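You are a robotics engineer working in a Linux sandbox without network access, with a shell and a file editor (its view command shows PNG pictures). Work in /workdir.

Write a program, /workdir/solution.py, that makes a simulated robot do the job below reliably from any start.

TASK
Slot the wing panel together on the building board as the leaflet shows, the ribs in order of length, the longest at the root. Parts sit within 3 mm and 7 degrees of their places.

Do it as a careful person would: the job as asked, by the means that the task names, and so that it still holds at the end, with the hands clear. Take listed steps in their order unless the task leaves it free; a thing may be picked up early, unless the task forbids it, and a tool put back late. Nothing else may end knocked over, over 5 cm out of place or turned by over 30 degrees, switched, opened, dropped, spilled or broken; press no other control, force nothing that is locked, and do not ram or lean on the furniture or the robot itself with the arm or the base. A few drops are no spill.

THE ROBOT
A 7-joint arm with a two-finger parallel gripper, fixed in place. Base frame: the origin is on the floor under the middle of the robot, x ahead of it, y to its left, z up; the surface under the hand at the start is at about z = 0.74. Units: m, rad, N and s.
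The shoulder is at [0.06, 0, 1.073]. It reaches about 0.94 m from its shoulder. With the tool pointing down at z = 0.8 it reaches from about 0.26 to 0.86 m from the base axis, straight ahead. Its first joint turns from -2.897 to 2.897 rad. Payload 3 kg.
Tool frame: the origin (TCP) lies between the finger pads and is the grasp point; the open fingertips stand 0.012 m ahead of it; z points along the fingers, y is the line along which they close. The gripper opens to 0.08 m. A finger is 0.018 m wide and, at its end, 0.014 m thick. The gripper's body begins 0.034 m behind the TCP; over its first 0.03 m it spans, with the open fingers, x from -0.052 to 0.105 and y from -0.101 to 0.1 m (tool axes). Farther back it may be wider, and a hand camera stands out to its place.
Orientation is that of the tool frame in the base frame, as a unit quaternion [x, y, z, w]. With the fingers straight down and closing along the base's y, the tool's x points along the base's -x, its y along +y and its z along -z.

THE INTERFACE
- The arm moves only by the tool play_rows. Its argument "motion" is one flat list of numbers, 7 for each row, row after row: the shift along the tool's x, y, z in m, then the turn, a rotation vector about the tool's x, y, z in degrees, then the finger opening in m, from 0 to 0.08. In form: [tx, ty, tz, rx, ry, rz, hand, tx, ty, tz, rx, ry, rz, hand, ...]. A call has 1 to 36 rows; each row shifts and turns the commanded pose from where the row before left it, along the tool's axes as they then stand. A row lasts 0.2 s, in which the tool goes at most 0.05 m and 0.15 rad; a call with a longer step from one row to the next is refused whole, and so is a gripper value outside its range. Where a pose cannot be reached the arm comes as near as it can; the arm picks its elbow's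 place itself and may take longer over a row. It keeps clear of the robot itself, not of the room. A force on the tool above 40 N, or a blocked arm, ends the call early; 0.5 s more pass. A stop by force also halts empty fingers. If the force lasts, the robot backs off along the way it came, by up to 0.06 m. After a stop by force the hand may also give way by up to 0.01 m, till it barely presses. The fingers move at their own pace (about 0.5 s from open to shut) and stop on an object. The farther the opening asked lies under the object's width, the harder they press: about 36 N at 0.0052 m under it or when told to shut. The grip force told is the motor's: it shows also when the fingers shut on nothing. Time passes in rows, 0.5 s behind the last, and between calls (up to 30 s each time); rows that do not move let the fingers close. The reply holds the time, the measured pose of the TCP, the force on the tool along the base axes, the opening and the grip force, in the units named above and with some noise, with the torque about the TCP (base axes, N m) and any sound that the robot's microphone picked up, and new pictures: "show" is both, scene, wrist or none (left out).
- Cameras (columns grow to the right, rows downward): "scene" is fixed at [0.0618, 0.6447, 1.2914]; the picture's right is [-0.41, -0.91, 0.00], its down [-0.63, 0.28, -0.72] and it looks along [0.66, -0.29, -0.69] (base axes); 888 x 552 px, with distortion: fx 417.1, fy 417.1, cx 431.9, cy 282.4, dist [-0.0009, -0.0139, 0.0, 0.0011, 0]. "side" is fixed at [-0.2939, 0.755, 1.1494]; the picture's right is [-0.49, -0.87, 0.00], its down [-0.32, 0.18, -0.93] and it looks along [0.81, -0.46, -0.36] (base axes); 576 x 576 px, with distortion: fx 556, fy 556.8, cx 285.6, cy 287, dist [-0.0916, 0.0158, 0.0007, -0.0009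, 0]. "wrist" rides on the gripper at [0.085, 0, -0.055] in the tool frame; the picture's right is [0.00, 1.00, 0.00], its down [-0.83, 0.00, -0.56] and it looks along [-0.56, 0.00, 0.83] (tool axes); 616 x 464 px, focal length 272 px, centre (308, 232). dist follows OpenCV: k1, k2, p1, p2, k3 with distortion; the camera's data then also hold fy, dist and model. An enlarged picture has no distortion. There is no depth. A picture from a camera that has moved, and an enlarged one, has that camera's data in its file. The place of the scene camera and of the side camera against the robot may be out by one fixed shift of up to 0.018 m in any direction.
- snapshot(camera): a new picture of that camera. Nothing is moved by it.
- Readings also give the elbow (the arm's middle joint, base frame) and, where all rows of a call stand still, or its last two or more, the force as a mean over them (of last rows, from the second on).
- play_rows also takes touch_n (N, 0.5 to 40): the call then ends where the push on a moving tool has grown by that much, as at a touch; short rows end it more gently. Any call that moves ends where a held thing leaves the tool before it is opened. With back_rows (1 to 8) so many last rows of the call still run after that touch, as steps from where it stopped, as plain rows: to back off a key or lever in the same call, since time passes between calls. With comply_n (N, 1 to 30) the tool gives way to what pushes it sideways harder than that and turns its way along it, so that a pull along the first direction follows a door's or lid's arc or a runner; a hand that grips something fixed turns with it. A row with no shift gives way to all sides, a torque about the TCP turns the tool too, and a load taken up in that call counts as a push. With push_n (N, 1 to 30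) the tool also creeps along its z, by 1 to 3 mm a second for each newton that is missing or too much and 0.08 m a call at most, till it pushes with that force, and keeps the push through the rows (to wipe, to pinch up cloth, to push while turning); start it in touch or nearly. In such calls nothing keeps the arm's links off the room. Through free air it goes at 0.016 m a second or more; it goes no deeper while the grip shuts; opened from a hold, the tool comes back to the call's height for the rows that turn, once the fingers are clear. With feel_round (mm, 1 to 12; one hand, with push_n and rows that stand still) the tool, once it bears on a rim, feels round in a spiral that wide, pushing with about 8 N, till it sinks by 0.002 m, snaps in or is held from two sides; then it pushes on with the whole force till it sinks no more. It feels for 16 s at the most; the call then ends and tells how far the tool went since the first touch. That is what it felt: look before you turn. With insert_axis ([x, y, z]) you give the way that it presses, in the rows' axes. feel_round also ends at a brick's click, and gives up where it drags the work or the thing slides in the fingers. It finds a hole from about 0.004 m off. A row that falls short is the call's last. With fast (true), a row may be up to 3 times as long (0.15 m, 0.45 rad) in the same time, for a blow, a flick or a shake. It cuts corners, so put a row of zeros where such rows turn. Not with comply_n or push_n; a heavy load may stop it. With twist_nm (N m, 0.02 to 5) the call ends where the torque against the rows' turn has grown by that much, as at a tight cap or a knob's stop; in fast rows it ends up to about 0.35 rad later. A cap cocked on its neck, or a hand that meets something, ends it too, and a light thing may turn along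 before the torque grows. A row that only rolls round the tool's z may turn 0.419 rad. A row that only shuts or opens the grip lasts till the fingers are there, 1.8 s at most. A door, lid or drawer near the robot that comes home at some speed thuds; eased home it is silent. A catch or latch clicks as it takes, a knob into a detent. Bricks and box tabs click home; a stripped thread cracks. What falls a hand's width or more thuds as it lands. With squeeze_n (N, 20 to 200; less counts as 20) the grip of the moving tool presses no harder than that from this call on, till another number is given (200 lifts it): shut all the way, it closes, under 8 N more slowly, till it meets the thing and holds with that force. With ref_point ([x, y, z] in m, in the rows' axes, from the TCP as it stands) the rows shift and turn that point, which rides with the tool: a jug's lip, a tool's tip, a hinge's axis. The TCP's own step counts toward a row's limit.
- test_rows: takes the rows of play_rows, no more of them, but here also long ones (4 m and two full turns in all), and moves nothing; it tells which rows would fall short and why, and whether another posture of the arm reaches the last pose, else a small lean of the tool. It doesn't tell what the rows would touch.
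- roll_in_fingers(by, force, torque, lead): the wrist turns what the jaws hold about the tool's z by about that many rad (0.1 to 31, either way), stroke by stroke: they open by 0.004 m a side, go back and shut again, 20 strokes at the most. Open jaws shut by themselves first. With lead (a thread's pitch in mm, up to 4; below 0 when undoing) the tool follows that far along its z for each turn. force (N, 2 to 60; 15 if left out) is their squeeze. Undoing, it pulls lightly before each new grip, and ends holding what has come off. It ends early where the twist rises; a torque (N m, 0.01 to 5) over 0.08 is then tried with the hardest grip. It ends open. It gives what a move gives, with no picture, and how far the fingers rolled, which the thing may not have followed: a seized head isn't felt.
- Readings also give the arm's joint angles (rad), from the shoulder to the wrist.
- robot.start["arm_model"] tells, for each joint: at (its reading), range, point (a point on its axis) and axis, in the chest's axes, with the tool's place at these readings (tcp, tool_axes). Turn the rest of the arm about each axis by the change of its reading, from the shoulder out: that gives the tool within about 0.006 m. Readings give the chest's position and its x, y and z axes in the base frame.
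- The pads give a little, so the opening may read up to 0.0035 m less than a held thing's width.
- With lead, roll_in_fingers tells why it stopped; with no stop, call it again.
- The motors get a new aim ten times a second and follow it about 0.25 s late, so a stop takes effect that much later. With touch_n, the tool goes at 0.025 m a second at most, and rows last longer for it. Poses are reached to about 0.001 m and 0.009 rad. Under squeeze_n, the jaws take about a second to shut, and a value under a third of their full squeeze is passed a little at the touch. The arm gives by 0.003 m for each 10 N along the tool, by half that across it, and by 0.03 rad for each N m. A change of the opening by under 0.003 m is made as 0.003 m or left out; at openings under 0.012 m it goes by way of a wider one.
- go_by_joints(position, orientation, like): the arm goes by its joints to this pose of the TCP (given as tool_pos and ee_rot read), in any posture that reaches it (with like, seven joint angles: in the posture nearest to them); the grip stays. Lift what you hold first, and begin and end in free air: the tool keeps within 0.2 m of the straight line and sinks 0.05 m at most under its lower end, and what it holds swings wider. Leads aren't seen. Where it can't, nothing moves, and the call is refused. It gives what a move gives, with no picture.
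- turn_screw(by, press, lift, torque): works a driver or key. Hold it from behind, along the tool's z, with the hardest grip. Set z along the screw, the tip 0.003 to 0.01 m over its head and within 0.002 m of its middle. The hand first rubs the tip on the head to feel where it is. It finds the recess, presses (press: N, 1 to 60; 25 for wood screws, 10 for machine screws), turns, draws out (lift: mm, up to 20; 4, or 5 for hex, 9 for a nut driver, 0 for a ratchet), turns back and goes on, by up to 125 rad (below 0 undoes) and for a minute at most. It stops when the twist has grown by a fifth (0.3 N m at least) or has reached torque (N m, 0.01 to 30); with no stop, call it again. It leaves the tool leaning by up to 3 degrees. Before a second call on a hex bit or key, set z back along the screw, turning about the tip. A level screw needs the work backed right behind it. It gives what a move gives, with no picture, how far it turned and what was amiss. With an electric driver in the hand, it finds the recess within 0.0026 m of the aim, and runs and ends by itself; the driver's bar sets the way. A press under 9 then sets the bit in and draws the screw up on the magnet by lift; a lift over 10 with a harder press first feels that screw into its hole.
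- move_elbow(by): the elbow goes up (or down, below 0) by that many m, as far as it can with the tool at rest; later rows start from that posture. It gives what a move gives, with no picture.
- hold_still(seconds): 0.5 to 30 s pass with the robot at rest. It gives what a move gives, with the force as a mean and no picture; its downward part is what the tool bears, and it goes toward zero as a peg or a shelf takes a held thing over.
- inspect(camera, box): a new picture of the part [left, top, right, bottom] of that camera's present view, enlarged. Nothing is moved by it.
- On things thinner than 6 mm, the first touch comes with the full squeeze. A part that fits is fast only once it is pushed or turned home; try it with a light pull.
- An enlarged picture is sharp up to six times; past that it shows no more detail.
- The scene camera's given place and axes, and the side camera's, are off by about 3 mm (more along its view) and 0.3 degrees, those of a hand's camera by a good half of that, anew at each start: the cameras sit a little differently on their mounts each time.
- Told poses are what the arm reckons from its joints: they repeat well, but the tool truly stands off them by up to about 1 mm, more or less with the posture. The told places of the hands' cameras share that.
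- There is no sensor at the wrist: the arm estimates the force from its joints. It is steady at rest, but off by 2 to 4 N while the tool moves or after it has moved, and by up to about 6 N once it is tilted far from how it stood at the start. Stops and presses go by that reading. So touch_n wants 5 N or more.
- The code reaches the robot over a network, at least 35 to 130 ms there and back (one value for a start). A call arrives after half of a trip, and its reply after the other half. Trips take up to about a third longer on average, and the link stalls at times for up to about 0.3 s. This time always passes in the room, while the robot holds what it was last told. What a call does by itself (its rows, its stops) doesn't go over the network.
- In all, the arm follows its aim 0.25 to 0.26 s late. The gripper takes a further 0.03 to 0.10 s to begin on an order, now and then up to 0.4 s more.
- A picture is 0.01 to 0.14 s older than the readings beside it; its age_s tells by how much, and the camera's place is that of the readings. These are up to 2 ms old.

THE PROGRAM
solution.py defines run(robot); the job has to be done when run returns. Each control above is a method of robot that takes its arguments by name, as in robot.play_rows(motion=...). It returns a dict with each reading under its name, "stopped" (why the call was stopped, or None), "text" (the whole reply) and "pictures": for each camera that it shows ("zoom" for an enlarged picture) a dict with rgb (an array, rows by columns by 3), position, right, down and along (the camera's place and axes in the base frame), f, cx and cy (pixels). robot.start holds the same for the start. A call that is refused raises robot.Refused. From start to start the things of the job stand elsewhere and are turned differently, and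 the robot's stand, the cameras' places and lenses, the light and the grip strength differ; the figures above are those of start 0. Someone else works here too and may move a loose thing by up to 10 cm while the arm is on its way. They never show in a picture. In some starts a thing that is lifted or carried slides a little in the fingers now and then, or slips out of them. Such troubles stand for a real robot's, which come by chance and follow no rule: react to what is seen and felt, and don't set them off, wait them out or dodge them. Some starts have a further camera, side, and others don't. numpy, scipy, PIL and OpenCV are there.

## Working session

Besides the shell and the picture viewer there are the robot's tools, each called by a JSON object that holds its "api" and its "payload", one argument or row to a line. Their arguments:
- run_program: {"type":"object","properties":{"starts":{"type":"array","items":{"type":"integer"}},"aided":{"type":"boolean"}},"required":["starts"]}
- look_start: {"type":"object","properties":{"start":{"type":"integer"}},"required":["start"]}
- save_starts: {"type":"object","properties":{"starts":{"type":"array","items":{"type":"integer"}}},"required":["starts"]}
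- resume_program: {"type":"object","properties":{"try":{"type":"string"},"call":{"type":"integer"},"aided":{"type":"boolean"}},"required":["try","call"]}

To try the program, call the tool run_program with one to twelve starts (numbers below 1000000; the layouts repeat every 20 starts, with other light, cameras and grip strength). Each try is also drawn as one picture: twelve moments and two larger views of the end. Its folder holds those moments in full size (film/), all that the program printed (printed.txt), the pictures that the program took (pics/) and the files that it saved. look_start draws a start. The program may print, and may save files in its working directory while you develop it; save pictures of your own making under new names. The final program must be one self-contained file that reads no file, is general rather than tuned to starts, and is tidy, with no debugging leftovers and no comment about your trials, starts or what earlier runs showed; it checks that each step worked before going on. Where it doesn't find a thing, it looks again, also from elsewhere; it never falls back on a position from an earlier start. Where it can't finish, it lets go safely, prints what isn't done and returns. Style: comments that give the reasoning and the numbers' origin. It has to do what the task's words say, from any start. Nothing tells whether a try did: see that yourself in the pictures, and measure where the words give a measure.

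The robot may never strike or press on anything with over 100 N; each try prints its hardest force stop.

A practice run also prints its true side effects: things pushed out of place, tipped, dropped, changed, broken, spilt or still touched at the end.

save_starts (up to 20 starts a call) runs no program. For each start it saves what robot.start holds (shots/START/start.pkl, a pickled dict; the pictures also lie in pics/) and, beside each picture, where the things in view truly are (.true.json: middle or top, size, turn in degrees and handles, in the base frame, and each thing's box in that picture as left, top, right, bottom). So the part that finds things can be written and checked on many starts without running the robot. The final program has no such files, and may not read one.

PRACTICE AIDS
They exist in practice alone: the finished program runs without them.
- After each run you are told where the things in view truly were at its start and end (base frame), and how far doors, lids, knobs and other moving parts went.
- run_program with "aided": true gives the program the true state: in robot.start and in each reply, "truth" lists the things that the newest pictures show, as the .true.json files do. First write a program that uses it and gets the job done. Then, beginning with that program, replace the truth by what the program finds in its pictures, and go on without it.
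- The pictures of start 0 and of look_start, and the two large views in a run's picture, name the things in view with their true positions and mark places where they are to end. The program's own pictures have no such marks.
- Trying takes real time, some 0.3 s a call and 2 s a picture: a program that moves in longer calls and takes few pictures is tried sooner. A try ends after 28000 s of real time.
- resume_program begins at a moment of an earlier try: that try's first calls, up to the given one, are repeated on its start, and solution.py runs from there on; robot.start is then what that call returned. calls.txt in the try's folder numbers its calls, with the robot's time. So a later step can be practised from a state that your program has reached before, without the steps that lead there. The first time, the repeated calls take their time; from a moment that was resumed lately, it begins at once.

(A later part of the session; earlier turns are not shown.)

{"api": "run_program", "payload": {
  "starts": [0,1,2,3,4,5,7,8],
  "aided": true
}}

```text
start 0: the program ran to its end; ended at 282 s after 230 calls; force stops 1, the hardest at 58 N; side effects: wg rib6 is still touched; picture: runs/008_start0/film.png
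truly, at the start (base frame, m): main spar middle [0.223, 0.581, 0.757], turned 47.0 degrees; low spar middle [0.247, 0.564, 0.755], turned 45.0 degrees; trailing edge middle [0.354, 0.503, 0.752], turned 43.0 degrees; leading edge middle [0.304, 0.515, 0.753], turned 44.0 degrees; carbon spar middle [0.271, 0.54, 0.751], turned 45.0 degrees; wing rib middle [0.649, 0.04, 0.759], turned 45.0 degrees; wing rib middle [0.756, 0.176, 0.759], turned 45.0 degrees; wing rib middle [0.587, 0.092, 0.759], turned 45.0 degrees; wing rib middle [0.779, 0.143, 0.759], turned 45.0 degrees; wing rib middle [0.667, 0.002, 0.759], turned 45.0 degrees; wing rib middle [0.608, 0.056, 0.759], turned 45.0 degrees; wing rib middle [0.715, 0.192, 0.759], turned 45.0 degrees; wing servo middle [0.472, 0.501, 0.755], turned 45.0 degrees; wing servo middle [0.606, 0.303, 0.755], turned 104.0 degrees; wing leaflet middle [0.71, 0.467, 0.873], turned -47.0 degrees
truly, at the end (base frame, m): main spar middle [0.416, 0.253, 0.759], turned 135.0 degrees; low spar middle [0.44, 0.279, 0.757], turned 135.0 degrees; trailing edge middle [0.485, 0.323, 0.754], turned 127.0 degrees; leading edge middle [0.304, 0.515, 0.753], turned 44.0 degrees; carbon spar middle [0.271, 0.54, 0.751], turned 45.0 degrees; wing rib middle [0.333, 0.384, 0.763], turned 47.0 degrees; wing rib middle [0.366, 0.346, 0.763], turned 47.0 degrees; wing rib middle [0.399, 0.308, 0.763], turned 47.0 degrees; wing rib middle [0.432, 0.27, 0.763], turned 47.0 degrees; wing rib middle [0.465, 0.232, 0.763], turned 47.0 degrees; wing rib middle [0.497, 0.194, 0.763], turned 47.0 degrees; wing rib middle [0.531, 0.156, 0.763], turned 46.0 degrees; wing servo middle [0.376, 0.32, 0.766], turned -43.0 degrees; wing servo middle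 [0.481, 0.213, 0.766], turned -44.0 degrees; wing leaflet middle [0.714, 0.47, 0.873], turned -48.0 degrees
e None grip[-60.5 0.1 9.4 y-0 t0 g15.0] hover[-61.9 0.1 9.8 y0 t0 g15.0] seat [ 0.2  1.  -0.7] stop END [-1.6 99.9  3.8] 172 0 | 0.6/0.21 | 0.7/0.21 | 0.7/0.36
main spar None grip[-60.7 0.1 6.2 y0 t0 g2.4] hover[-61.5 -0.4 6.3 y0 t0 g2.4] seat [0.5 1.1 0.1]  END [-1.4  0.9  8.8] 180 0 | 0.4/0.25 | 0.4/0.14 | 0.7/0.14
low spar None grip[-59.5 0.5 8.3 y-0 t0 g2.4] hover[-59.8 -0.0 9.2 y-1 t0 g2.4] seat [-0.5  1.4 -0.6]  END [-0.7 37.   6.8] 180 0 | 1.5/0.42 | 0.6/0.16 | 0.4/0.38
wing rib 0.152 grip[-17.0 0.8 14.0 y-0 t0 g2.4] hover[-15.6 0.8 13.9 y0 t0 g2.4] seat [ 0.2  1.  -0.5]  END [-149.9   34.6   12.8] 90 0 | 1.3/0.03 | 0.4/0.03 | 0.4/0.12
wing rib 0.144 grip[-11.6 0.7 13.3 y-0 t2 g2.4] hover[-11.5 0.4 13.3 y-0 t1 g2.4] seat [-0.3  0.3  7.8] stop END [-101.1   29.7   20.8] 91 3 | 0.6/0.26 | 0.6/0.27 | 0.5/0.36
wing rib 0.138 grip[-10.8 0.9 12.9 y0 t1 g2.4] hover[-10.1 0.8 12.0 y-0 t0 g2.4] seat [-0.3  0.1 -0.9]  END [-50.9  27.7  12.8] 90 0 | 1.3/0.53 | 1.0/0.25 | 0.5/0.19
wing rib 0.13 grip[-6.1 0.5 14.2 y-0 t1 g2.4] hover[-4.7 0.7 13.7 y0 t0 g2.4] seat [-0.2  1.1 -0.1]  END [-0.7 24.3 12.8] 90 0 | 1.1/0.40 | 0.7/0.50 | 0.5/0.24
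wing rib 0.124 grip[-2.4 -0.0 13.0 y-0 t0 g2.4] hover[-1.8 0.8 12.5 y0 t0 g2.4] seat [ 0.7  0.8 -0.6]  END [50.2 21.6 12.8] 90 0 | 0.5/0.33 | 0.6/0.16 | 0.5/0.04
wing rib 0.116 grip[0.6 0.8 13.5 y0 t1 g2.4] hover[0.7 0.7 13.3 y0 t0 g2.4] seat [ 0.8  0.8 -0.5]  END [99.7 17.4 12.8] 90 0 | 0.3/0.27 | 0.9/0.24 | 0.4/0.23
wing rib 0.109 grip[4.9 0.8 13.6 y-0 t1 g2.4] hover[5.5 0.5 13.7 y0 t1 g2.4] seat [0.4 1.  7.6] stop END [149.9  15.4  12.8] 90 0 | 0.5/0.03 | 0.6/0.03 | 0.7/0.32
wing servo None grip[0.5 -0.0 10.3 y0 t0 g12.3] hover[2.1 0.1 9.9 y-0 t0 g12.3] seat [-0.7  0.4  9.5] stop END [-76.4  22.   15.8] 0 0 | 1.8/0.26 | 1.6/0.26 | 0.6/0.29
wing servo None grip[0.4 1.0 11.3 y-0 t0 g12.3] hover[-0.7 -0.4 11.6 y0 t0 g12.3] seat [ 0.5  0.1 10.9] stop END [74.3 17.4 15.8] -1 0 | 1.4/0.23 | 1.2/0.32 | 0.3/0.38
leading edge None grip[43.3 -348.6 92.0 y6 t0 g0.0] hover[28.2 -349.9 52.6 y6 t0 g0.0] seat [54.1 74.9 36.7]  END [-265.3  107.2    2.8] 89 0 | 349.8/173.70 | 356.3/173.70 | 93.9/83.29
carbon spar None grip[18.6 -390.1 54.9 y7 t0 g0.0] hover[1.7 -391.5 28.4 y6 t0 g0.0] seat [57.9 57.2 -6.8]  END [-306.3  101.4    0.8] 90 0 | 387.3/173.17 | 390.0/173.17 | 84.2/83.80
STOPPED 282.0 [0.5107, 0.2376, 0.7828] stopped in row 2: the force on the tool passed its limit at 58 N (the readings are from after the stop); the c
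clock 282.0

start 1: the program ran to its end; ended at 300 s after 225 calls; force stops 0; side effects: none; picture: runs/008_start1/film.png
truly, at the start (base frame, m): main spar middle [0.294, 0.658, 0.757], turned 45.0 degrees; low spar middle [0.32, 0.624, 0.755], turned 45.0 degrees; trailing edge middle [0.395, 0.556, 0.752], turned 45.0 degrees; leading edge middle [0.343, 0.553, 0.753], turned 43.0 degrees; carbon spar middle [0.342, 0.61, 0.751], turned 45.0 degrees; wing rib middle [0.719, 0.111, 0.759], turned 45.0 degrees; wing rib middle [0.826, 0.247, 0.759], turned 45.0 degrees; wing rib middle [0.647, 0.139, 0.759], turned 43.0 degrees; wing rib middle [0.85, 0.213, 0.759], turned 45.0 degrees; wing rib middle [0.738, 0.073, 0.759], turned 45.0 degrees; wing rib middle [0.679, 0.127, 0.759], turned 45.0 degrees; wing rib middle [0.786, 0.263, 0.759], turned 45.0 degrees; wing servo middle [0.647, 0.442, 0.755], turned 88.0 degrees; wing servo middle [0.524, 0.56, 0.755], turned -30.0 degrees; orange propeller middle [0.084, 0.629, 0.747], turned -45.0 degrees; white propeller middle [0.052, 0.596, 0.747], turned -45.0 degrees
truly, at the end (base frame, m): main spar middle [0.486, 0.324, 0.759], turned 135.0 degrees; low spar middle [0.512, 0.35, 0.757], turned 135.0 degrees; trailing edge middle [0.556, 0.394, 0.754], turned 127.0 degrees; leading edge middle [0.461, 0.299, 0.759], turned 135.0 degrees; carbon spar middle [0.488, 0.324, 0.774], turned 135.0 degrees; wing rib middle [0.405, 0.455, 0.763], turned 45.0 degrees; wing rib middle [0.438, 0.417, 0.763], turned 45.0 degrees; wing rib middle [0.471, 0.379, 0.763], turned 45.0 degrees; wing rib middle [0.504, 0.341, 0.763], turned 45.0 degrees; wing rib middle [0.536, 0.304,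 0.763], turned 46.0 degrees; wing rib middle [0.569, 0.266, 0.763], turned 45.0 degrees; wing rib middle [0.602, 0.228, 0.763], turned 45.0 degrees; wing servo middle [0.494, 0.434, 0.77], turned -38.0 degrees; wing servo middle [0.553, 0.285, 0.766], turned -45.0 degrees; wing leaflet middle [0.764, 0.601, 0.873], turned -43.0 degrees
cal [ 0.82 -0.62  0.05 -0.42 -0.53 -0.05  0.91 -0.07  1.72  1.38] [266, 265, 266, 263, 263] [0.13 0.13 0.08 0.13 0.16]
trailing edge None grip[-60.4 -0.1 10.3 y0 t0 g15.4] hover[-59.1 -0.1 9.8 y-0 t0 g15.4] seat [-0.2 -0.5  2.3] stop END [ 0.1 98.3  3.8] 172 0 | 1.0/0.24 | 0.8/0.24 | 0.3/0.12
main spar None grip[-59.4 0.1 6.4 y0 t0 g2.6] hover[-58.7 -0.5 6.5 y-0 t0 g2.6] seat [-0.5 -0.1  4.1] stop END [ 0.6 -0.   8.8] 180 0 | 1.3/0.52 | 0.5/0.52 | 0.5/0.28
low spar None grip[-59.0 -0.2 8.1 y-0 t0 g2.6] hover[-58.6 0.1 8.1 y-0 t0 g2.6] seat [-0.6 -0.5  3.7] stop END [ 0.7 35.3  6.8] 180 0 | 0.8/0.12 | 0.7/0.12 | 0.1/0.26
wing rib 0.152 grip[-17.3 -0.4 13.7 y-0 t1 g2.7] hover[-17.0 0.0 13.1 y-0 t0 g2.7] seat [-0.   0.1  4. ] stop END [-149.9   34.8   12.8] 90 0 | 0.9/0.18 | 0.7/0.18 | 0.8/0.10
wing rib 0.144 grip[-8.7 0.1 15.8 y0 t1 g2.6] hover[-8.7 -0.2 15.7 y-0 t0 g2.6] seat [ 0.4  0.1 -0.4]  END [-99.   30.5  12.8] 90 0 | 1.2/0.43 | 1.0/0.24 | 0.3/0.06
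wing rib 0.138 grip[-9.1 -0.5 11.6 y-0 t0 g2.6] hover[-8.8 -0.7 12.1 y0 t0 g2.6] seat [ 0.2  0.9 -0.8]  END [-49.5  27.6  12.8] 90 0 | 0.6/0.31 | 1.4/0.29 | 0.4/0.28
wing rib 0.13 grip[-2.5 -0.0 14.2 y-0 t1 g2.6] hover[-2.4 -0.0 14.0 y-0 t0 g2.6] seat [ 0.3  0.1 -0.8]  END [ 0.7 24.  12.8] 90 0 | 1.4/0.46 | 0.4/0.20 | 1.0/0.22
wing rib 0.124 grip[-2.1 0.2 14.5 y0 t1 g2.6] hover[-2.0 -0.1 13.6 y-0 t1 g2.6] seat [-0.1  0.1  0. ]  END [50.2 19.7 12.8] 90 0 | 1.0/0.39 | 0.8/0.23 | 0.5/0.15
wing rib 0.116 grip[2.0 0.1 13.3 y-0 t1 g2.7] hover[1.9 -0.6 13.2 y0 t0 g2.7] seat [ 0.1 -0.1 -0.9]  END [100.4  16.1  12.8] 90 0 | 0.7/0.24 | 0.8/0.24 | 0.2/0.38
wing rib 0.109 grip[8.8 -0.6 12.6 y-0 t1 g2.7] hover[9.1 -0.4 12.2 y-0 t0 g2.7] seat [-0.8 -0.3 -0.1]  END [149.9  11.8  12.8] 90 0 | 0.6/0.22 | 0.9/0.30 | 0.7/0.16
wing servo None grip[0.3 0.0 10.9 y0 t0 g12.3] hover[1.5 -0.0 10.5 y0 t0 g12.3] seat [12.5 21.5 57.7]  END [-72.1  82.8  19.8] 7 106 | 0.7/0.31 | 0.3/0.44 | 41.2/16.59
wing servo None grip[-0.9 0.6 11.2 y-0 t0 g12.3] hover[-1.0 -0.3 10.1 y-0 t0 g12.3] seat [-0.2 -0.  -0.4]  END [74.9 19.  15.8] 0 0 | 0.5/0.28 | 1.0/0.28 | 0.5/0.26
leading edge None grip[-24.2 -0.2 8.6 y0 t0 g9.3] hover[-23.7 -0.3 7.9 y-0 t0 g9.3] seat [-0.1 -0.1  4.8] stop END [  0.6 -36.8   8.8] 180 0 | 0.6/0.33 | 0.9/0.27 | 1.0/0.22
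carbon spar None grip[-25.0 0.6 9.1 y0 t0 g5.0] hover[-24.1 -0.4 9.2 y-0 t0 g5.0] seat [ 0.3  0.1 -0.1]  END [ 1.3  0.7 23.8] 180 0 | 1.2/0.34 | 0.5/0.40 | 0.6/0.11
clock 299.4

start 2: the program ran to its end; ended at 281 s after 210 calls; force stops 1, the hardest at 40 N; side effects: none; picture: runs/008_start2/film.png
truly, at the start (base frame, m): main spar middle [0.219, 0.671, 0.754], turned 46.0 degrees; low spar middle [0.249, 0.637, 0.755], turned 50.0 degrees; trailing edge middle [0.331, 0.552, 0.752], turned 47.0 degrees; leading edge middle [0.296, 0.585, 0.753], turned 45.0 degrees; carbon spar middle [0.271, 0.61, 0.751], turned 45.0 degrees; wing rib middle [0.649, 0.111, 0.759], turned 45.0 degrees; wing rib middle [0.756, 0.247, 0.759], turned 45.0 degrees; wing rib middle [0.594, 0.154, 0.759], turned 41.0 degrees; wing rib middle [0.779, 0.213, 0.759], turned 45.0 degrees; wing rib middle [0.667, 0.073, 0.759], turned 45.0 degrees; wing rib middle [0.608, 0.127, 0.759], turned 45.0 degrees; wing rib middle [0.715, 0.263, 0.759], turned 45.0 degrees; wing servo middle [0.468, 0.524, 0.755], turned -118.0 degrees; wing servo middle [0.895, 0.225, 0.755], turned 73.0 degrees
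truly, at the end (base frame, m): main spar middle [0.416, 0.324, 0.759], turned 135.0 degrees; low spar middle [0.441, 0.349, 0.757], turned 135.0 degrees; trailing edge middle [0.486, 0.393, 0.754], turned 127.0 degrees; leading edge middle [0.39, 0.297, 0.759], turned 135.0 degrees; carbon spar middle [0.416, 0.323, 0.774], turned 135.0 degrees; wing rib middle [0.334, 0.454, 0.763], turned 45.0 degrees; wing rib middle [0.367, 0.416, 0.763], turned 45.0 degrees; wing rib middle [0.4, 0.378, 0.763], turned 44.0 degrees; wing rib middle [0.432, 0.34, 0.763], turned 45.0 degrees; wing rib middle [0.465, 0.302, 0.763], turned 45.0 degrees; wing rib middle [0.498, 0.264, 0.763], turned 45.0 degrees; wing rib middle [0.531, 0.227, 0.763], turned 45.0 degrees; wing servo middle [0.375, 0.389, 0.766], turned -45.0 degrees; wing servo middle [0.895, 0.225, 0.755], turned 73.0 degrees; wing leaflet middle [0.717, 0.56, 0.873], turned -47.0 degrees
cal [-0.48  0.91 -0.73 -4.33 -0.54  0.18  0.24 -1.8   1.79  0.18] [266, 263, 266, 251, 265] [0.14 0.14 0.09 0.16 0.16]
trailing edge None grip[-59.9 0.1 9.3 y-0 t0 g15.0] hover[-59.2 0.0 12.7 y-0 t4 g15.0] seat [-0.7  0.6  0.2]  END [-0.1 99.2  3.8] 172 0 | 0.5/0.12 | 0.2/0.12 | 0.4/0.36
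main spar None grip[-58.8 -0.4 6.2 y0 t2 g2.4] hover[-59.3 0.1 7.2 y-0 t2 g2.4] seat [-0.6  1.3  3.6] stop END [-1.5  0.3  8.8] 180 0 | 1.1/0.27 | 0.8/0.27 | 0.9/0.37
low spar None grip[-58.8 0.2 7.8 y-0 t0 g2.2] hover[-59.0 0.2 8.5 y0 t0 g2.2] seat [-1.1  0.4  1.2] stop END [-0.8 36.3  6.8] 180 0 | 0.5/0.26 | 1.2/0.26 | 0.7/0.32
wing rib 0.152 grip[-15.8 0.3 14.5 y-0 t1 g2.2] hover[-16.1 -0.2 13.8 y-0 t0 g2.2] seat [0.1 0.7 0.2]  END [-150.    34.2   12.8] 90 0 | 0.8/0.31 | 1.0/0.31 | 1.0/0.26
STOPPED 106.8 [0.7463, 0.2382, 0.7729] stopped in row 1: the force on the tool passed its limit at 40 N (the readings are from after the stop); the c
wing rib 0.144 grip[-12.4 -0.0 13.9 y-0 t1 g3.3] hover[-12.2 -0.0 18.8 y-0 t2 g2.2] seat [-0.2  0.8  4.4] stop END [-100.5   31.4   12.8] 90 0 | 0.6/0.34 | 0.8/0.38 | 1.2/0.28
wing rib 0.138 grip[-9.6 -0.3 13.1 y0 t0 g2.4] hover[-9.3 0.3 12.5 y-0 t0 g2.4] seat [-0.   0.1  0. ]  END [-50.3  27.8  12.8] 90 0 | 1.0/0.22 | 0.6/0.12 | 0.9/0.34
wing rib 0.13 grip[-5.4 0.1 13.9 y-0 t1 g2.2] hover[-6.0 0.5 13.1 y-0 t1 g2.2] seat [-0.1  0.6 -0.5] stop END [-0.1 24.3 12.8] 90 0 | 1.1/0.14 | 0.4/0.12 | 0.5/0.16
wing rib 0.124 grip[-2.2 0.1 12.5 y0 t1 g2.4] hover[-2.3 0.0 12.1 y0 t1 g2.4] seat [ 0.  -0.  -0.4]  END [50.1 20.8 12.8] 90 0 | 0.7/0.14 | 0.4/0.14 | 0.6/0.24
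wing rib 0.116 grip[1.5 -0.3 13.7 y-0 t1 g2.2] hover[1.8 0.2 14.0 y-0 t1 g2.2] seat [-0.1 -0.1 -0.4]  END [99.6 16.5 12.8] 90 0 | 0.5/0.12 | 0.4/0.26 | 0.9/0.20
wing rib 0.109 grip[5.2 0.1 14.1 y-0 t0 g2.2] hover[5.6 0.0 13.9 y-0 t0 g2.2] seat [-0.4  0.3 -0.1] stop END [149.8  13.   12.8] 90 0 | 0.5/0.12 | 0.7/0.12 | 0.6/0.23
wing servo None grip[0.2 -0.4 11.2 y0 t0 g12.1] hover[0.3 -0.2 14.7 y0 t0 g12.1] seat [0.2 1.1 3.6] stop END [-75.1  18.7  15.8] 0 0 | 1.1/0.16 | 0.5/0.16 | 0.4/0.35
no servo
leading edge None grip[-25.2 0.2 8.3 y0 t0 g9.0] hover[-24.9 0.2 7.8 y0 t0 g9.0] seat [ 0.1  0.4 -0.3]  END [ -0.1 -36.5   8.8] 180 0 | 0.7/0.18 | 0.7/0.18 | 1.0/0.26
carbon spar None grip[-25.2 0.3 8.9 y0 t0 g4.6] hover[-24.9 0.2 8.7 y0 t0 g4.6] seat [-0.1  0.4 -0.4]  END [-0.1  0.3 23.8] 180 0 | 0.3/0.14 | 0.2/0.14 | 0.5/0.23
clock 280.4

start 3: the program ran to its end; ended at 303 s after 225 calls; force stops 0; side effects: none; picture: runs/008_start3/film.png
truly, at the start (base frame, m): main spar middle [0.154, 0.682, 0.749], turned 48.0 degrees; low spar middle [0.211, 0.67, 0.755], turned 45.0 degrees; trailing edge middle [0.289, 0.592, 0.752], turned 45.0 degrees; leading edge middle [0.261, 0.62, 0.753], turned 45.0 degrees; carbon spar middle [0.235, 0.646, 0.751], turned 45.0 degrees; wing rib middle [0.613, 0.147, 0.759], turned 45.0 degrees; wing rib middle [0.72, 0.282, 0.759], turned 45.0 degrees; wing rib middle [0.555, 0.184, 0.759], turned 52.0 degrees; wing rib middle [0.744, 0.249, 0.759], turned 45.0 degrees; wing rib middle [0.632, 0.108, 0.759], turned 45.0 degrees; wing rib middle [0.573, 0.162, 0.759], turned 45.0 degrees; wing rib middle [0.68, 0.298, 0.759], turned 45.0 degrees; wing servo middle [0.495, 0.548, 0.755], turned -40.0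 degrees; wing servo middle [0.333, 0.278, 0.755], turned 136.0 degrees
truly, at the end (base frame, m): main spar middle [0.38, 0.36, 0.759], turned 135.0 degrees; low spar middle [0.406, 0.385, 0.757], turned 135.0 degrees; trailing edge middle [0.45, 0.429, 0.754], turned 127.0 degrees; leading edge middle [0.354, 0.334, 0.759], turned 135.0 degrees; carbon spar middle [0.38, 0.36, 0.774], turned 135.0 degrees; wing rib middle [0.298, 0.489, 0.763], turned 45.0 degrees; wing rib middle [0.331, 0.452, 0.763], turned 45.0 degrees; wing rib middle [0.364, 0.414, 0.763], turned 45.0 degrees; wing rib middle [0.397, 0.376, 0.763], turned 45.0 degrees; wing rib middle [0.43, 0.339, 0.763], turned 46.0 degrees; wing rib middle [0.463, 0.301, 0.763], turned 45.0 degrees; wing rib middle [0.496, 0.263, 0.763], turned 45.0 degrees; wing servo middle [0.34, 0.426, 0.766], turned -45.0 degrees; wing servo middle [0.446, 0.32, 0.766], turned -45.0 degrees; wing leaflet middle [0.693, 0.59, 0.873], turned -47.0 degrees
cal [ 0.08 -1.12 -1.4  -1.96  2.17 -3.89  0.27 -0.12  1.51  5.23] [264, 266, 266, 263, 263] [0.16 0.12 0.09 0.14 0.12]
trailing edge None grip[-60.5 -0.0 9.4 y0 t0 g15.4] hover[-60.2 1.0 9.1 y0 t0 g15.4] seat [ 0.6 -0.4  4.2] stop END [ 1.6 98.   3.8] 172 0 | 0.7/0.47 | 0.7/0.27 | 1.3/0.33
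main spar None grip[-58.4 0.2 5.6 y-0 t0 g2.4] hover[-58.9 0.6 5.8 y-0 t0 g2.4] seat [ 0.1 -0.6 -0.6]  END [ 1.8 -0.3  8.8] 180 0 | 1.6/0.11 | 1.8/0.11 | 0.9/0.34
low spar None grip[-60.2 -0.8 8.0 y-0 t0 g2.8] hover[-60.4 0.7 8.3 y-0 t0 g2.8] seat [ 0.4 -0.3  1.7] stop END [ 2.  35.1  6.8] 180 0 | 0.7/0.12 | 0.7/0.12 | 0.6/0.35
wing rib 0.152 grip[-15.7 -0.1 13.4 y-0 t1 g2.8] hover[-15.1 -0.5 13.5 y-0 t0 g2.8] seat [ 0.   0.  -0.5]  END [-150.1   33.8   12.8] 90 0 | 0.9/0.25 | 0.6/0.25 | 0.3/0.37
wing rib 0.144 grip[-12.9 -0.1 12.8 y-0 t0 g2.8] hover[-13.7 -0.4 12.7 y-1 t0 g2.8] seat [ 0.2  0.5 -1. ]  END [-99.9  31.4  12.8] 90 0 | 0.2/0.34 | 0.7/0.12 | 0.8/0.27
wing rib 0.138 grip[-9.8 -0.0 12.0 y0 t0 g2.8] hover[-9.9 -0.2 12.2 y-0 t0 g2.8] seat [ 0.3  0.2 -0.9]  END [-49.7  27.6  12.8] 90 0 | 0.8/0.19 | 0.8/0.19 | 0.3/0.12
wing rib 0.13 grip[-5.5 -0.1 13.9 y-0 t0 g2.4] hover[-5.3 -0.3 13.5 y-0 t0 g2.4] seat [ 0.2 -0.1 -0.3] stop END [ 0.5 22.4 12.8] 90 0 | 0.5/0.16 | 0.4/0.12 | 0.6/0.15
wing rib 0.124 grip[-2.1 0.0 14.3 y0 t1 g2.4] hover[-2.5 -0.1 13.1 y-0 t1 g2.4] seat [ 0.3 -0.1 -0.3]  END [50.7 20.  12.8] 90 0 | 1.0/0.27 | 0.5/0.27 | 0.3/0.12
wing rib 0.116 grip[1.3 -0.3 14.4 y-0 t1 g2.4] hover[1.4 -0.5 14.1 y-0 t0 g2.4] seat [ 0.5 -0.   0.3] stop END [100.8  16.2  12.8] 90 0 | 0.9/0.31 | 0.8/0.12 | 0.4/0.20
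wing rib 0.109 grip[5.3 -0.1 13.7 y-0 t0 g2.4] hover[6.1 -0.1 13.0 y-0 t0 g2.4] seat [ 0.4  0.5 -0.7]  END [151.   12.4  12.8] 90 2 | 0.7/0.18 | 0.6/0.18 | 0.4/0.20
wing servo None grip[-0.1 0.2 10.4 y0 t0 g12.3] hover[-0.2 -0.1 9.7 y1 t0 g12.3] seat [ 0.2 -0.  -0.5]  END [-73.8  17.8  15.8] 0 0 | 0.1/0.19 | 0.6/0.19 | 0.5/0.19
wing servo None grip[-0.4 0.3 10.9 y0 t0 g12.3] hover[-0.6 -0.2 11.0 y-0 t0 g12.3] seat [ 0.1  0.6 -0.5]  END [75.4 17.7 15.8] 0 0 | 0.6/0.19 | 0.4/0.19 | 0.9/0.28
leading edge None grip[-24.3 0.2 7.9 y-0 t0 g9.5] hover[-24.2 0.6 7.2 y-0 t0 g9.5] seat [ 0.1  0.1 -0.4]  END [  0.2 -37.    8.8] 180 0 | 1.0/0.16 | 0.7/0.23 | 0.2/0.26
carbon spar None grip[-25.0 0.4 8.9 y-0 t0 g5.3] hover[-25.1 0.6 8.8 y1 t1 g5.3] seat [ 0.4  0.  -0.5]  END [ 0.4 -0.2 23.8] 180 0 | 0.3/0.27 | 0.4/0.16 | 0.6/0.48
clock 302.4

start 4: the program ran to its end; ended at 292 s after 223 calls; force stops 0; side effects: none; picture: runs/008_start4/film.png
truly, at the start (base frame, m): main spar middle [0.277, 0.667, 0.749], turned 48.0 degrees; low spar middle [0.299, 0.644, 0.755], turned 47.0 degrees; trailing edge middle [0.374, 0.529, 0.752], turned 45.0 degrees; leading edge middle [0.372, 0.577, 0.753], turned 47.0 degrees; carbon spar middle [0.342, 0.61, 0.751], turned 45.0 degrees; wing rib middle [0.719, 0.111, 0.759], turned 45.0 degrees; wing rib middle [0.826, 0.247, 0.759], turned 45.0 degrees; wing rib middle [0.668, 0.146, 0.759], turned 47.0 degrees; wing rib middle [0.85, 0.213, 0.759], turned 45.0 degrees; wing rib middle [0.738, 0.073, 0.759], turned 45.0 degrees; wing rib middle [0.679, 0.127, 0.759], turned 45.0 degrees; wing rib middle [0.786, 0.263, 0.759], turned 45.0 degrees; wing servo middle [0.55, 0.518, 0.755], turned 37.0 degrees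; wing servo middle [0.636, 0.399, 0.755], turned -19.0 degrees
truly, at the end (base frame, m): main spar middle [0.486, 0.324, 0.759], turned 135.0 degrees; low spar middle [0.512, 0.35, 0.757], turned 135.0 degrees; trailing edge middle [0.556, 0.394, 0.754], turned 127.0 degrees; leading edge middle [0.461, 0.297, 0.759], turned 135.0 degrees; carbon spar middle [0.486, 0.324, 0.774], turned 135.0 degrees; wing rib middle [0.404, 0.455, 0.763], turned 45.0 degrees; wing rib middle [0.437, 0.417, 0.763], turned 45.0 degrees; wing rib middle [0.47, 0.379, 0.763], turned 45.0 degrees; wing rib middle [0.503, 0.341, 0.763], turned 45.0 degrees; wing rib middle [0.536, 0.303, 0.763], turned 46.0 degrees; wing rib middle [0.569, 0.266, 0.763], turned 45.0 degrees; wing rib middle [0.602, 0.228, 0.763], turned 45.0 degrees; wing servo middle [0.445, 0.39, 0.766], turned -45.0 degrees; wing servo middle [0.552, 0.284, 0.766], turned -45.0 degrees; wing leaflet middle [0.738, 0.619, 0.873], turned -48.0 degrees
cal [-1.32 -0.13  0.26 -1.75  5.8  -4.31  0.15  0.35  1.99  8.3 ] [248, 261, 266, 261, 259] [0.18 0.14 0.13 0.15 0.13]
trailing edge None grip[-59.5 -0.0 9.7 y-0 t0 g15.4] hover[-59.7 -0.3 9.5 y0 t1 g15.4] seat [ 0.5 -0.5  2.1] stop END [ 1.6 98.5  3.8] 172 0 | 0.5/0.12 | 0.7/0.23 | 0.8/0.35
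main spar None grip[-61.0 -0.5 6.6 y0 t0 g2.6] hover[-60.4 -0.2 6.2 y-0 t0 g2.6] seat [ 0.3 -0.7 -1.1]  END [ 0.8 -0.5  8.8] 180 0 | 0.6/0.26 | 0.3/0.10 | 0.7/0.11
low spar None grip[-60.1 -0.0 8.3 y-0 t0 g2.6] hover[-59.8 -0.4 8.0 y-0 t0 g2.6] seat [ 0.3 -0.5 -1.4]  END [ 1.1 36.3  6.8] 180 0 | 1.4/0.31 | 0.2/0.29 | 0.7/0.37
wing rib 0.152 grip[-16.9 -0.7 13.4 y0 t0 g2.6] hover[-17.0 -0.4 12.5 y-1 t0 g2.6] seat [ 0.2  0.1 -0.8]  END [-149.5   35.4   12.8] 90 0 | 0.2/0.31 | 0.2/0.24 | 0.5/0.06
wing rib 0.144 grip[-9.1 -0.5 16.1 y-0 t0 g2.6] hover[-10.2 -0.2 15.5 y-0 t0 g2.6] seat [-0.1  0.  -0.5]  END [-100.1   30.7   12.8] 90 0 | 0.9/0.37 | 0.8/0.10 | 0.4/0.34
wing rib 0.138 grip[-8.8 -0.1 12.6 y-0 t0 g2.6] hover[-9.0 -0.6 13.0 y0 t0 g2.6] seat [ 0.2  0.  -0.7]  END [-49.9  26.8  12.8] 90 0 | 1.7/0.26 | 0.7/0.26 | 0.9/0.28
wing rib 0.13 grip[-3.0 -0.3 13.1 y-0 t0 g2.6] hover[-3.2 -0.9 13.5 y-1 t0 g2.6] seat [0.2 0.4 3.6] stop END [ 0.3 24.3 12.8] 90 0 | 0.2/0.22 | 0.5/0.26 | 1.2/0.33
wing rib 0.124 grip[-1.6 -0.1 14.0 y0 t1 g2.6] hover[-1.4 -0.2 13.3 y-1 t1 g2.6] seat [ 0.2  0.1 -0.3]  END [50.4 20.3 12.8] 90 0 | 0.4/0.14 | 0.7/0.14 | 0.6/0.17
wing rib 0.116 grip[1.7 -0.3 12.9 y0 t0 g2.6] hover[1.9 -0.5 12.8 y-0 t0 g2.6] seat [ 0.3  0.1 -0.9]  END [100.6  16.3  12.8] 90 0 | 0.3/0.08 | 0.9/0.14 | 0.4/0.32
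wing rib 0.109 grip[8.1 -0.8 10.9 y0 t1 g2.6] hover[7.5 -0.4 12.1 y-0 t0 g2.6] seat [ 0.3 -0.5 -1.1]  END [150.8  12.4  12.8] 91 0 | 0.8/0.25 | 0.5/0.25 | 0.4/0.20
wing servo None grip[0.2 -0.2 11.0 y-0 t0 g12.2] hover[0.1 -0.5 11.2 y-1 t0 g12.2] seat [ 0.1 -0.3 -0.1]  END [-74.7  17.8  15.8] 0 0 | 0.2/0.29 | 0.2/0.26 | 0.9/0.13
wing servo None grip[0.4 -0.8 10.5 y0 t0 g12.2] hover[0.1 -0.1 10.2 y0 t0 g12.2] seat [ 0.  -0.4 -0.9]  END [75.9 17.3 15.8] 0 0 | 0.9/0.26 | 0.7/0.26 | 0.5/0.26
leading edge None grip[-23.6 -0.4 7.8 y-0 t0 g9.3] hover[-23.4 -0.9 7.5 y-1 t1 g9.3] seat [ 0.   0.2 -0.4]  END [  1.9 -37.3   8.8] 180 0 | 0.2/0.23 | 0.8/0.23 | 1.0/0.51
carbon spar None grip[-24.7 -0.0 8.6 y-0 t0 g5.2] hover[-24.5 -0.6 9.0 y-0 t0 g5.2] seat [ 0.4 -0.7 -0.9]  END [ 0.8 -0.5 23.8] 180 0 | 0.5/0.21 | 0.9/0.21 | 0.7/0.18
clock 291.5

start 5: the program ran to its end; ended at 301 s after 223 calls; force stops 0; side effects: none; picture: runs/008_start5/film.png
truly, at the start (base frame, m): main spar middle [0.197, 0.671, 0.749], turned 45.0 degrees; low spar middle [0.236, 0.655, 0.755], turned 44.0 degrees; trailing edge middle [0.355, 0.572, 0.748], turned 38.0 degrees; leading edge middle [0.296, 0.585, 0.753], turned 45.0 degrees; carbon spar middle [0.271, 0.61, 0.751], turned 45.0 degrees; wing rib middle [0.649, 0.111, 0.759], turned 45.0 degrees; wing rib middle [0.756, 0.247, 0.759], turned 45.0 degrees; wing rib middle [0.587, 0.143, 0.759], turned 47.0 degrees; wing rib middle [0.779, 0.213, 0.759], turned 45.0 degrees; wing rib middle [0.667, 0.073, 0.759], turned 45.0 degrees; wing rib middle [0.608, 0.127, 0.759], turned 45.0 degrees; wing rib middle [0.715, 0.263, 0.759], turned 45.0 degrees; wing servo middle [0.556, 0.413, 0.755], turned 44.0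 degrees; wing servo middle [0.399, 0.197, 0.755], turned -124.0 degrees; battery deck middle [0.172, 0.709, 0.748], turned -45.0 degrees; orange propeller middle [0.046, 0.661, 0.747], turned -45.0 degrees
truly, at the end (base frame, m): main spar middle [0.416, 0.324, 0.759], turned 135.0 degrees; low spar middle [0.442, 0.349, 0.757], turned 135.0 degrees; trailing edge middle [0.486, 0.394, 0.754], turned 127.0 degrees; leading edge middle [0.391, 0.298, 0.759], turned 135.0 degrees; carbon spar middle [0.418, 0.323, 0.774], turned 135.0 degrees; wing rib middle [0.335, 0.454, 0.763], turned 45.0 degrees; wing rib middle [0.368, 0.416, 0.763], turned 45.0 degrees; wing rib middle [0.401, 0.379, 0.763], turned 45.0 degrees; wing rib middle [0.433, 0.341, 0.763], turned 45.0 degrees; wing rib middle [0.466, 0.303, 0.763], turned 45.0 degrees; wing rib middle [0.499, 0.265, 0.763], turned 45.0 degrees; wing rib middle [0.532, 0.227, 0.763], turned 45.0 degrees; wing servo middle [0.378, 0.391, 0.766], turned -45.0 degrees; wing servo middle [0.483, 0.284, 0.766], turned -45.0 degrees; wing leaflet middle [0.705, 0.547, 0.873], turned -48.0 degrees
cal [-0.41 -0.71  3.56 -0.16 -3.68  2.52  1.39 -1.35  1.38 -3.83] [266, 254, 266, 265, 266] [0.24 0.36 0.11 0.23 0.14]
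trailing edge None grip[-60.3 0.1 8.8 y-0 t2 g15.2] hover[-60.3 -0.4 9.5 y-1 t2 g15.2] seat [-0.5  0.   1.8] stop END [-1.7 98.8  3.8] 172 0 | 0.9/0.29 | 0.5/0.21 | 0.7/0.23
main spar None grip[-60.3 0.2 7.0 y0 t0 g2.6] hover[-60.6 0.4 6.9 y0 t0 g2.6] seat [-0.1 -0.  -0.5]  END [-1.3 -0.2  8.8] 180 0 | 1.1/0.08 | 0.6/0.08 | 1.1/0.26
low spar None grip[-59.5 0.1 7.6 y1 t0 g2.3] hover[-59.6 0.3 7.7 y0 t0 g2.3] seat [-0.7  0.2  6.4] stop END [-1.4 35.2  6.8] 180 0 | 0.8/0.05 | 1.0/0.05 | 0.9/0.32
wing rib 0.152 grip[-15.9 -0.1 12.5 y-0 t1 g2.6] hover[-16.0 0.6 12.7 y-0 t1 g2.6] seat [-0.2  0.6 -0.6]  END [-150.6   33.9   12.8] 90 0 | 0.9/0.18 | 0.6/0.18 | 0.5/0.39
wing rib 0.144 grip[-11.7 -0.2 13.7 y-0 t1 g2.3] hover[-11.4 0.0 13.1 y-0 t1 g2.3] seat [-0.5 -0.2 -0.7]  END [-101.1   29.8   12.8] 90 0 | 0.9/0.03 | 1.3/0.03 | 1.0/0.37
wing rib 0.138 grip[-9.0 0.2 13.7 y-0 t1 g2.3] hover[-8.8 0.4 16.3 y0 t2 g2.3] seat [-0.7  0.2  2.4] stop END [-50.2  27.2  12.8] 90 0 | 1.0/0.18 | 0.3/0.18 | 0.4/0.11
wing rib 0.13 grip[-7.1 0.4 13.3 y-0 t1 g2.3] hover[-5.7 -0.1 13.2 y0 t1 g2.3] seat [-0.7 -0.   7. ] stop END [-1.4 23.9 12.8] 91 4 | 0.6/0.33 | 0.6/0.41 | 0.1/0.29
wing rib 0.124 grip[-1.7 0.3 13.1 y0 t0 g2.6] hover[-1.6 0.6 12.8 y0 t0 g2.6] seat [-0.2  0.3 -0.6]  END [49.5 19.8 12.8] 90 0 | 1.0/0.35 | 0.8/0.35 | 0.7/0.18
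wing rib 0.116 grip[1.5 0.1 13.8 y0 t1 g2.3] hover[1.2 0.1 13.4 y0 t1 g2.3] seat [-0.2  0.7 -0.3] stop END [99.  17.2 12.8] 90 0 | 1.0/0.27 | 1.0/0.14 | 0.7/0.37
wing rib 0.109 grip[4.3 0.0 12.7 y0 t0 g2.3] hover[4.7 0.2 12.5 y0 t0 g2.3] seat [-0.3  0.7 -0.9]  END [149.3  13.8  12.8] 90 0 | 0.8/0.42 | 0.6/0.42 | 0.7/0.29
wing servo None grip[-0.7 0.0 11.3 y0 t0 g12.2] hover[-0.8 0.4 11.3 y0 t0 g12.2] seat [-0.2  0.8 -0.1]  END [-75.6  18.6  15.8] 0 0 | 1.0/0.16 | 0.8/0.16 | 0.9/0.38
wing servo None grip[-0.1 -0.2 11.3 y-0 t0 g12.2] hover[-0.5 0.3 11.1 y-0 t0 g12.2] seat [-0.4  0.6 -0.3]  END [75.  18.5 15.8] 0 0 | 0.5/0.24 | 0.4/0.26 | 0.5/0.30
leading edge None grip[-24.6 0.3 7.3 y-0 t0 g9.2] hover[-24.8 -0.7 6.9 y0 t0 g9.2] seat [-0.9  0.4  3.7] stop END [ -0.5 -36.2   8.8] 180 0 | 0.7/0.34 | 0.8/0.12 | 0.7/0.26
carbon spar None grip[-24.2 0.2 9.6 y-0 t0 g5.0] hover[-23.8 0.4 9.3 y0 t0 g5.0] seat [-0.2  0.6  0. ]  END [ 0.8  0.5 23.8] 180 0 | 1.0/0.58 | 1.1/0.48 | 0.5/0.26
clock 300.2

start 7: the program ran to its end; ended at 289 s after 225 calls; force stops 0; side effects: none; picture: runs/008_start7/film.png
truly, at the start (base frame, m): main spar middle [0.228, 0.668, 0.755], turned 48.0 degrees; low spar middle [0.282, 0.67, 0.755], turned 45.0 degrees; trailing edge middle [0.36, 0.592, 0.752], turned 45.0 degrees; leading edge middle [0.343, 0.619, 0.753], turned 45.0 degrees; carbon spar middle [0.306, 0.646, 0.751], turned 45.0 degrees; wing rib middle [0.684, 0.147, 0.759], turned 45.0 degrees; wing rib middle [0.791, 0.282, 0.759], turned 45.0 degrees; wing rib middle [0.622, 0.198, 0.759], turned 45.0 degrees; wing rib middle [0.814, 0.249, 0.759], turned 45.0 degrees; wing rib middle [0.702, 0.108, 0.759], turned 45.0 degrees; wing rib middle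 [0.643, 0.162, 0.759], turned 45.0 degrees; wing rib middle [0.75, 0.298, 0.759], turned 45.0 degrees; wing servo middle [0.558, 0.488, 0.755], turned -50.0 degrees; wing servo middle [0.634, 0.434, 0.755], turned 74.0 degrees
truly, at the end (base frame, m): main spar middle [0.452, 0.359, 0.759], turned 135.0 degrees; low spar middle [0.477, 0.385, 0.757], turned 135.0 degrees; trailing edge middle [0.521, 0.429, 0.754], turned 127.0 degrees; leading edge middle [0.426, 0.333, 0.759], turned 135.0 degrees; carbon spar middle [0.45, 0.36, 0.782], turned 135.0 degrees; wing rib middle [0.37, 0.49, 0.763], turned 45.0 degrees; wing rib middle [0.403, 0.452, 0.763], turned 45.0 degrees; wing rib middle [0.436, 0.414, 0.763], turned 45.0 degrees; wing rib middle [0.468, 0.376, 0.763], turned 45.0 degrees; wing rib middle [0.501, 0.338, 0.763], turned 45.0 degrees; wing rib middle [0.534, 0.301, 0.763], turned 45.0 degrees; wing rib middle [0.567, 0.263, 0.763], turned 46.0 degrees; wing servo middle [0.412, 0.427, 0.766], turned -44.0 degrees; wing servo middle [0.505, 0.322, 0.77], turned -46.0 degrees; wing leaflet middle [0.715, 0.609, 0.873], turned -41.0 degrees
cal [-1.   -0.7   4.9  -4.23 -0.05 -0.27 -0.06  0.44  1.63 -0.25] [266, 255, 266, 233, 258] [0.06 0.1  0.09 0.11 0.08]
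trailing edge None grip[-60.2 0.1 8.9 y-0 t0 g15.1] hover[-59.5 0.0 8.8 y0 t0 g15.1] seat [ 0.5 -0.3  0.6] stop END [ 1.7 97.9  3.8] 172 0 | 0.6/0.18 | 0.7/0.18 | 0.5/0.28
main spar None grip[-59.6 -0.2 13.7 y-0 t2 g2.3] hover[-60.2 -0.2 13.0 y0 t2 g2.3] seat [ 0.8 -0.5  3. ] stop END [ 1.  -0.4  8.8] 180 0 | 1.4/0.46 | 5.9/0.11 | 0.5/0.16
low spar None grip[-58.7 -0.1 8.5 y0 t0 g2.1] hover[-59.2 -0.2 9.2 y0 t0 g2.1] seat [ 0.3 -0.3  5.4] stop END [ 2.4 34.9  6.8] 180 0 | 0.3/0.16 | 0.8/0.14 | 0.2/0.17
wing rib 0.152 grip[-15.6 -0.5 13.9 y-0 t0 g2.3] hover[-15.3 0.0 13.6 y-0 t0 g2.3] seat [ 0.4  0.  -0.5]  END [-148.9   33.5   12.8] 90 0 | 0.8/0.46 | 0.9/0.12 | 0.5/0.19
wing rib 0.144 grip[-9.4 0.1 15.2 y0 t1 g2.3] hover[-9.5 -0.6 15.4 y0 t0 g2.3] seat [ 0.4 -0.6 -0.7]  END [-98.7  30.   12.8] 90 0 | 0.8/0.19 | 0.7/0.19 | 0.2/0.26
wing rib 0.138 grip[-9.9 -0.3 12.4 y0 t0 g2.3] hover[-10.0 -0.0 13.1 y0 t0 g2.3] seat [ 0.6 -0.5 -1. ]  END [-49.2  27.2  12.8] 90 0 | 0.8/0.27 | 0.5/0.18 | 0.9/0.17
wing rib 0.13 grip[-2.6 0.5 13.2 y-0 t0 g2.3] hover[-2.7 -0.8 14.4 y-0 t0 g2.3] seat [ 0.6 -0.5 -0.9]  END [ 1.  23.6 12.8] 90 0 | 0.3/0.22 | 0.8/0.22 | 0.4/0.14
wing rib 0.124 grip[-2.5 -0.6 13.2 y0 t0 g2.3] hover[-2.9 -0.0 13.3 y0 t0 g2.3] seat [ 0.2 -0.2 -0.9]  END [51.2 20.1 12.8] 90 0 | 0.8/0.08 | 0.6/0.08 | 0.4/0.24
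wing rib 0.116 grip[1.5 -0.1 13.6 y-0 t0 g2.3] hover[1.0 -0.4 13.5 y-0 t0 g2.3] seat [0.5 0.4 6.1] stop END [100.7  15.9  12.8] 90 0 | 0.4/0.31 | 0.2/0.31 | 0.5/0.17
wing rib 0.109 grip[7.6 0.1 11.9 y0 t1 g2.3] hover[6.8 -0.6 12.0 y0 t0 g2.3] seat [ 0.3 -0.1 -0.9]  END [150.2  13.1  12.8] 90 0 | 1.2/0.34 | 0.5/0.22 | 0.3/0.14
wing servo None grip[-0.4 0.2 10.6 y0 t0 g12.0] hover[-0.7 -0.3 10.3 y-0 t0 g12.0] seat [ 0.3  0.1 -0.8]  END [-74.7  18.7  15.8] 0 0 | 0.1/0.36 | 0.6/0.16 | 0.6/0.35
wing servo None grip[0.4 -0.3 11.2 y-0 t0 g12.0] hover[0.4 -0.1 11.0 y-0 t0 g12.0] seat [-13.9  11.4  33.8]  END [65.3 10.2 19.8] 0 103 | 0.7/0.17 | 0.5/0.17 | 33.9/7.46
leading edge None grip[-25.3 -0.2 8.4 y-0 t0 g9.1] hover[-24.9 -0.0 8.1 y0 t0 g9.1] seat [ 1.  -0.1  3.7] stop END [  2.4 -37.2   8.8] 180 0 | 0.4/0.21 | 0.5/0.21 | 0.6/0.34
carbon spar None grip[-25.2 -0.5 8.1 y0 t0 g4.9] hover[-25.2 -0.0 7.7 y0 t0 g4.9] seat [0.5 0.5 8.6] stop END [ 0.3 -1.1 31.8] 180 13 | 1.6/0.40 | 1.1/0.31 | 1.0/0.28
clock 289.2

start 8: the program ran to its end; ended at 299 s after 225 calls; force stops 0; side effects: none; picture: runs/008_start8/film.png
truly, at the start (base frame, m): main spar middle [0.259, 0.693, 0.757], turned 45.0 degrees; low spar middle [0.282, 0.67, 0.755], turned 45.0 degrees; trailing edge middle [0.389, 0.616, 0.752], turned 43.0 degrees; leading edge middle [0.332, 0.62, 0.753], turned 45.0 degrees; carbon spar middle [0.306, 0.646, 0.751], turned 45.0 degrees; wing rib middle [0.684, 0.147, 0.759], turned 45.0 degrees; wing rib middle [0.791, 0.282, 0.759], turned 45.0 degrees; wing rib middle [0.622, 0.198, 0.759], turned 45.0 degrees; wing rib middle [0.814, 0.249, 0.759], turned 45.0 degrees; wing rib middle [0.702, 0.108, 0.759], turned 45.0 degrees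; wing rib middle [0.643, 0.162, 0.759], turned 45.0 degrees; wing rib middle [0.75, 0.298, 0.759], turned 45.0 degrees; wing servo middle [0.69, 0.338, 0.755], turned -108.0 degrees; wing servo middle [0.667, 0.42, 0.755], turned 91.0 degrees
truly, at the end (base frame, m): main spar middle [0.452, 0.359, 0.76], turned 135.0 degrees; low spar middle [0.477, 0.384, 0.757], turned 135.0 degrees; trailing edge middle [0.521, 0.428, 0.754], turned 127.0 degrees; leading edge middle [0.425, 0.333, 0.759], turned 135.0 degrees; carbon spar middle [0.452, 0.357, 0.782], turned 134.0 degrees; wing rib middle [0.37, 0.489, 0.763], turned 45.0 degrees; wing rib middle [0.403, 0.452, 0.763], turned 45.0 degrees; wing rib middle [0.436, 0.414, 0.763], turned 45.0 degrees; wing rib middle [0.468, 0.376, 0.763], turned 45.0 degrees; wing rib middle [0.501, 0.338, 0.763], turned 45.0 degrees; wing rib middle [0.534, 0.3, 0.763], turned 45.0 degrees; wing rib middle [0.567, 0.262, 0.763], turned 45.0 degrees; wing servo middle [0.41, 0.423, 0.766], turned -45.0 degrees; wing servo middle [0.505, 0.322, 0.77], turned -45.0 degrees; wing leaflet middle [0.747, 0.592, 0.873], turned -39.0 degrees
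cal [ 0.14 -0.92  1.4   0.22 -0.62 -0.76  0.69 -2.27  0.85 -1.29] [263, 256, 266, 255, 260] [0.12 0.16 0.07 0.15 0.16]
trailing edge None grip[-60.5 0.7 9.5 y0 t0 g15.1] hover[-60.5 -0.5 9.0 y0 t0 g15.1] seat [-0.2  0.  -0.5]  END [-0.2 98.6  3.8] 172 0 | 0.7/0.26 | 0.9/0.26 | 1.2/0.16
main spar None grip[-60.0 0.1 6.7 y0 t0 g2.6] hover[-59.8 0.4 6.7 y-0 t0 g2.6] seat [-0.7  0.3  4.8] stop END [-0.8  0.3  8.8] 180 0 | 0.6/0.31 | 0.8/0.25 | 0.7/0.27
low spar None grip[-60.2 0.2 8.3 y0 t0 g2.6] hover[-59.7 -0.5 8.0 y-0 t0 g2.6] seat [-0.6  0.2 -0.8]  END [-0.1 36.3  6.8] 180 0 | 0.7/0.14 | 0.2/0.27 | 0.4/0.30
wing rib 0.152 grip[-15.3 -0.4 12.6 y-0 t0 g2.6] hover[-16.0 0.0 12.4 y-0 t0 g2.6] seat [ 0.   1.  -0.5]  END [-150.    34.7   12.8] 90 0 | 0.3/0.16 | 1.0/0.16 | 0.8/0.28
wing rib 0.144 grip[-9.5 0.4 15.3 y-0 t0 g2.4] hover[-9.4 0.2 14.7 y-0 t0 g2.4] seat [ 0.3 -0.2 -0.9]  END [-99.8  29.8  12.8] 90 0 | 0.6/0.06 | 0.6/0.06 | 0.6/0.12
wing rib 0.138 grip[-9.6 -0.2 13.3 y0 t0 g2.4] hover[-10.1 0.1 13.1 y-0 t1 g2.4] seat [ 0.  -0.3 -0.8]  END [-51.   27.8  12.8] 90 4 | 0.7/0.28 | 0.3/0.28 | 1.0/0.34
wing rib 0.13 grip[-2.7 -0.2 14.5 y-0 t0 g2.4] hover[-2.8 -0.2 14.6 y-0 t0 g2.4] seat [-0.4  0.2 -0.6]  END [-0.1 23.6 12.8] 90 0 | 1.2/0.21 | 0.2/0.13 | 0.6/0.24
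wing rib 0.124 grip[-3.6 0.1 12.0 y-0 t1 g2.6] hover[-2.5 0.1 11.6 y0 t1 g2.6] seat [-0.6  0.4 -0.9]  END [49.4 20.8 12.8] 90 0 | 1.2/0.51 | 0.9/0.31 | 0.9/0.28
wing rib 0.116 grip[1.2 -0.1 13.2 y-0 t1 g2.4] hover[0.6 0.3 12.7 y0 t1 g2.4] seat [ 0.1 -0.2 -0.9]  END [99.6 17.4 12.8] 90 0 | 0.3/0.33 | 0.5/0.27 | 0.5/0.36
wing rib 0.109 grip[7.8 0.2 12.4 y0 t0 g2.4] hover[7.8 -0.4 11.7 y0 t0 g2.4] seat [ 0.2 -0.1 -0.1]  END [150.6  13.2  12.8] 90 0 | 0.2/0.31 | 0.4/0.33 | 0.6/0.12
wing servo None grip[0.1 -0.1 11.2 y0 t0 g12.1] hover[-0.0 0.1 11.0 y0 t0 g12.1] seat [ 0.3  0.5 -0.3]  END [-75.   17.9  15.8] 0 0 | 0.5/0.36 | 0.2/0.13 | 0.7/0.11
wing servo None grip[-0.2 -0.4 10.6 y0 t0 g12.1] hover[-0.4 -0.5 10.9 y0 t0 g12.1] seat [-11.9  11.1  33.2]  END [62.9 11.7 20.8] -3 96 | 0.9/0.14 | 0.6/0.14 | 33.3/6.90
leading edge None grip[-25.5 0.6 6.8 y-0 t0 g9.2] hover[-25.2 -0.3 7.5 y0 t0 g9.2] seat [-0.1 -0.  -0.7]  END [  0.  -37.2   8.8] 180 0 | 1.1/0.21 | 0.9/0.21 | 0.6/0.17
carbon spar None grip[-24.7 0.3 8.8 y0 t1 g4.9] hover[-24.2 0.0 8.3 y0 t1 g4.9] seat [1.1 0.4 9.6] stop END [ 1.4 -0.4 31.8] 179 14 | 1.1/0.34 | 0.5/0.34 | 0.4/0.33
clock 298.5
```

```bash
cd /workdir; ls runs
```

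```text
002_start12
003_start12
004_start12
005_start12
006_start12
007_start12
008_start0
008_start1
008_start2
008_start3
008_start4
008_start5
008_start7
008_start8
```

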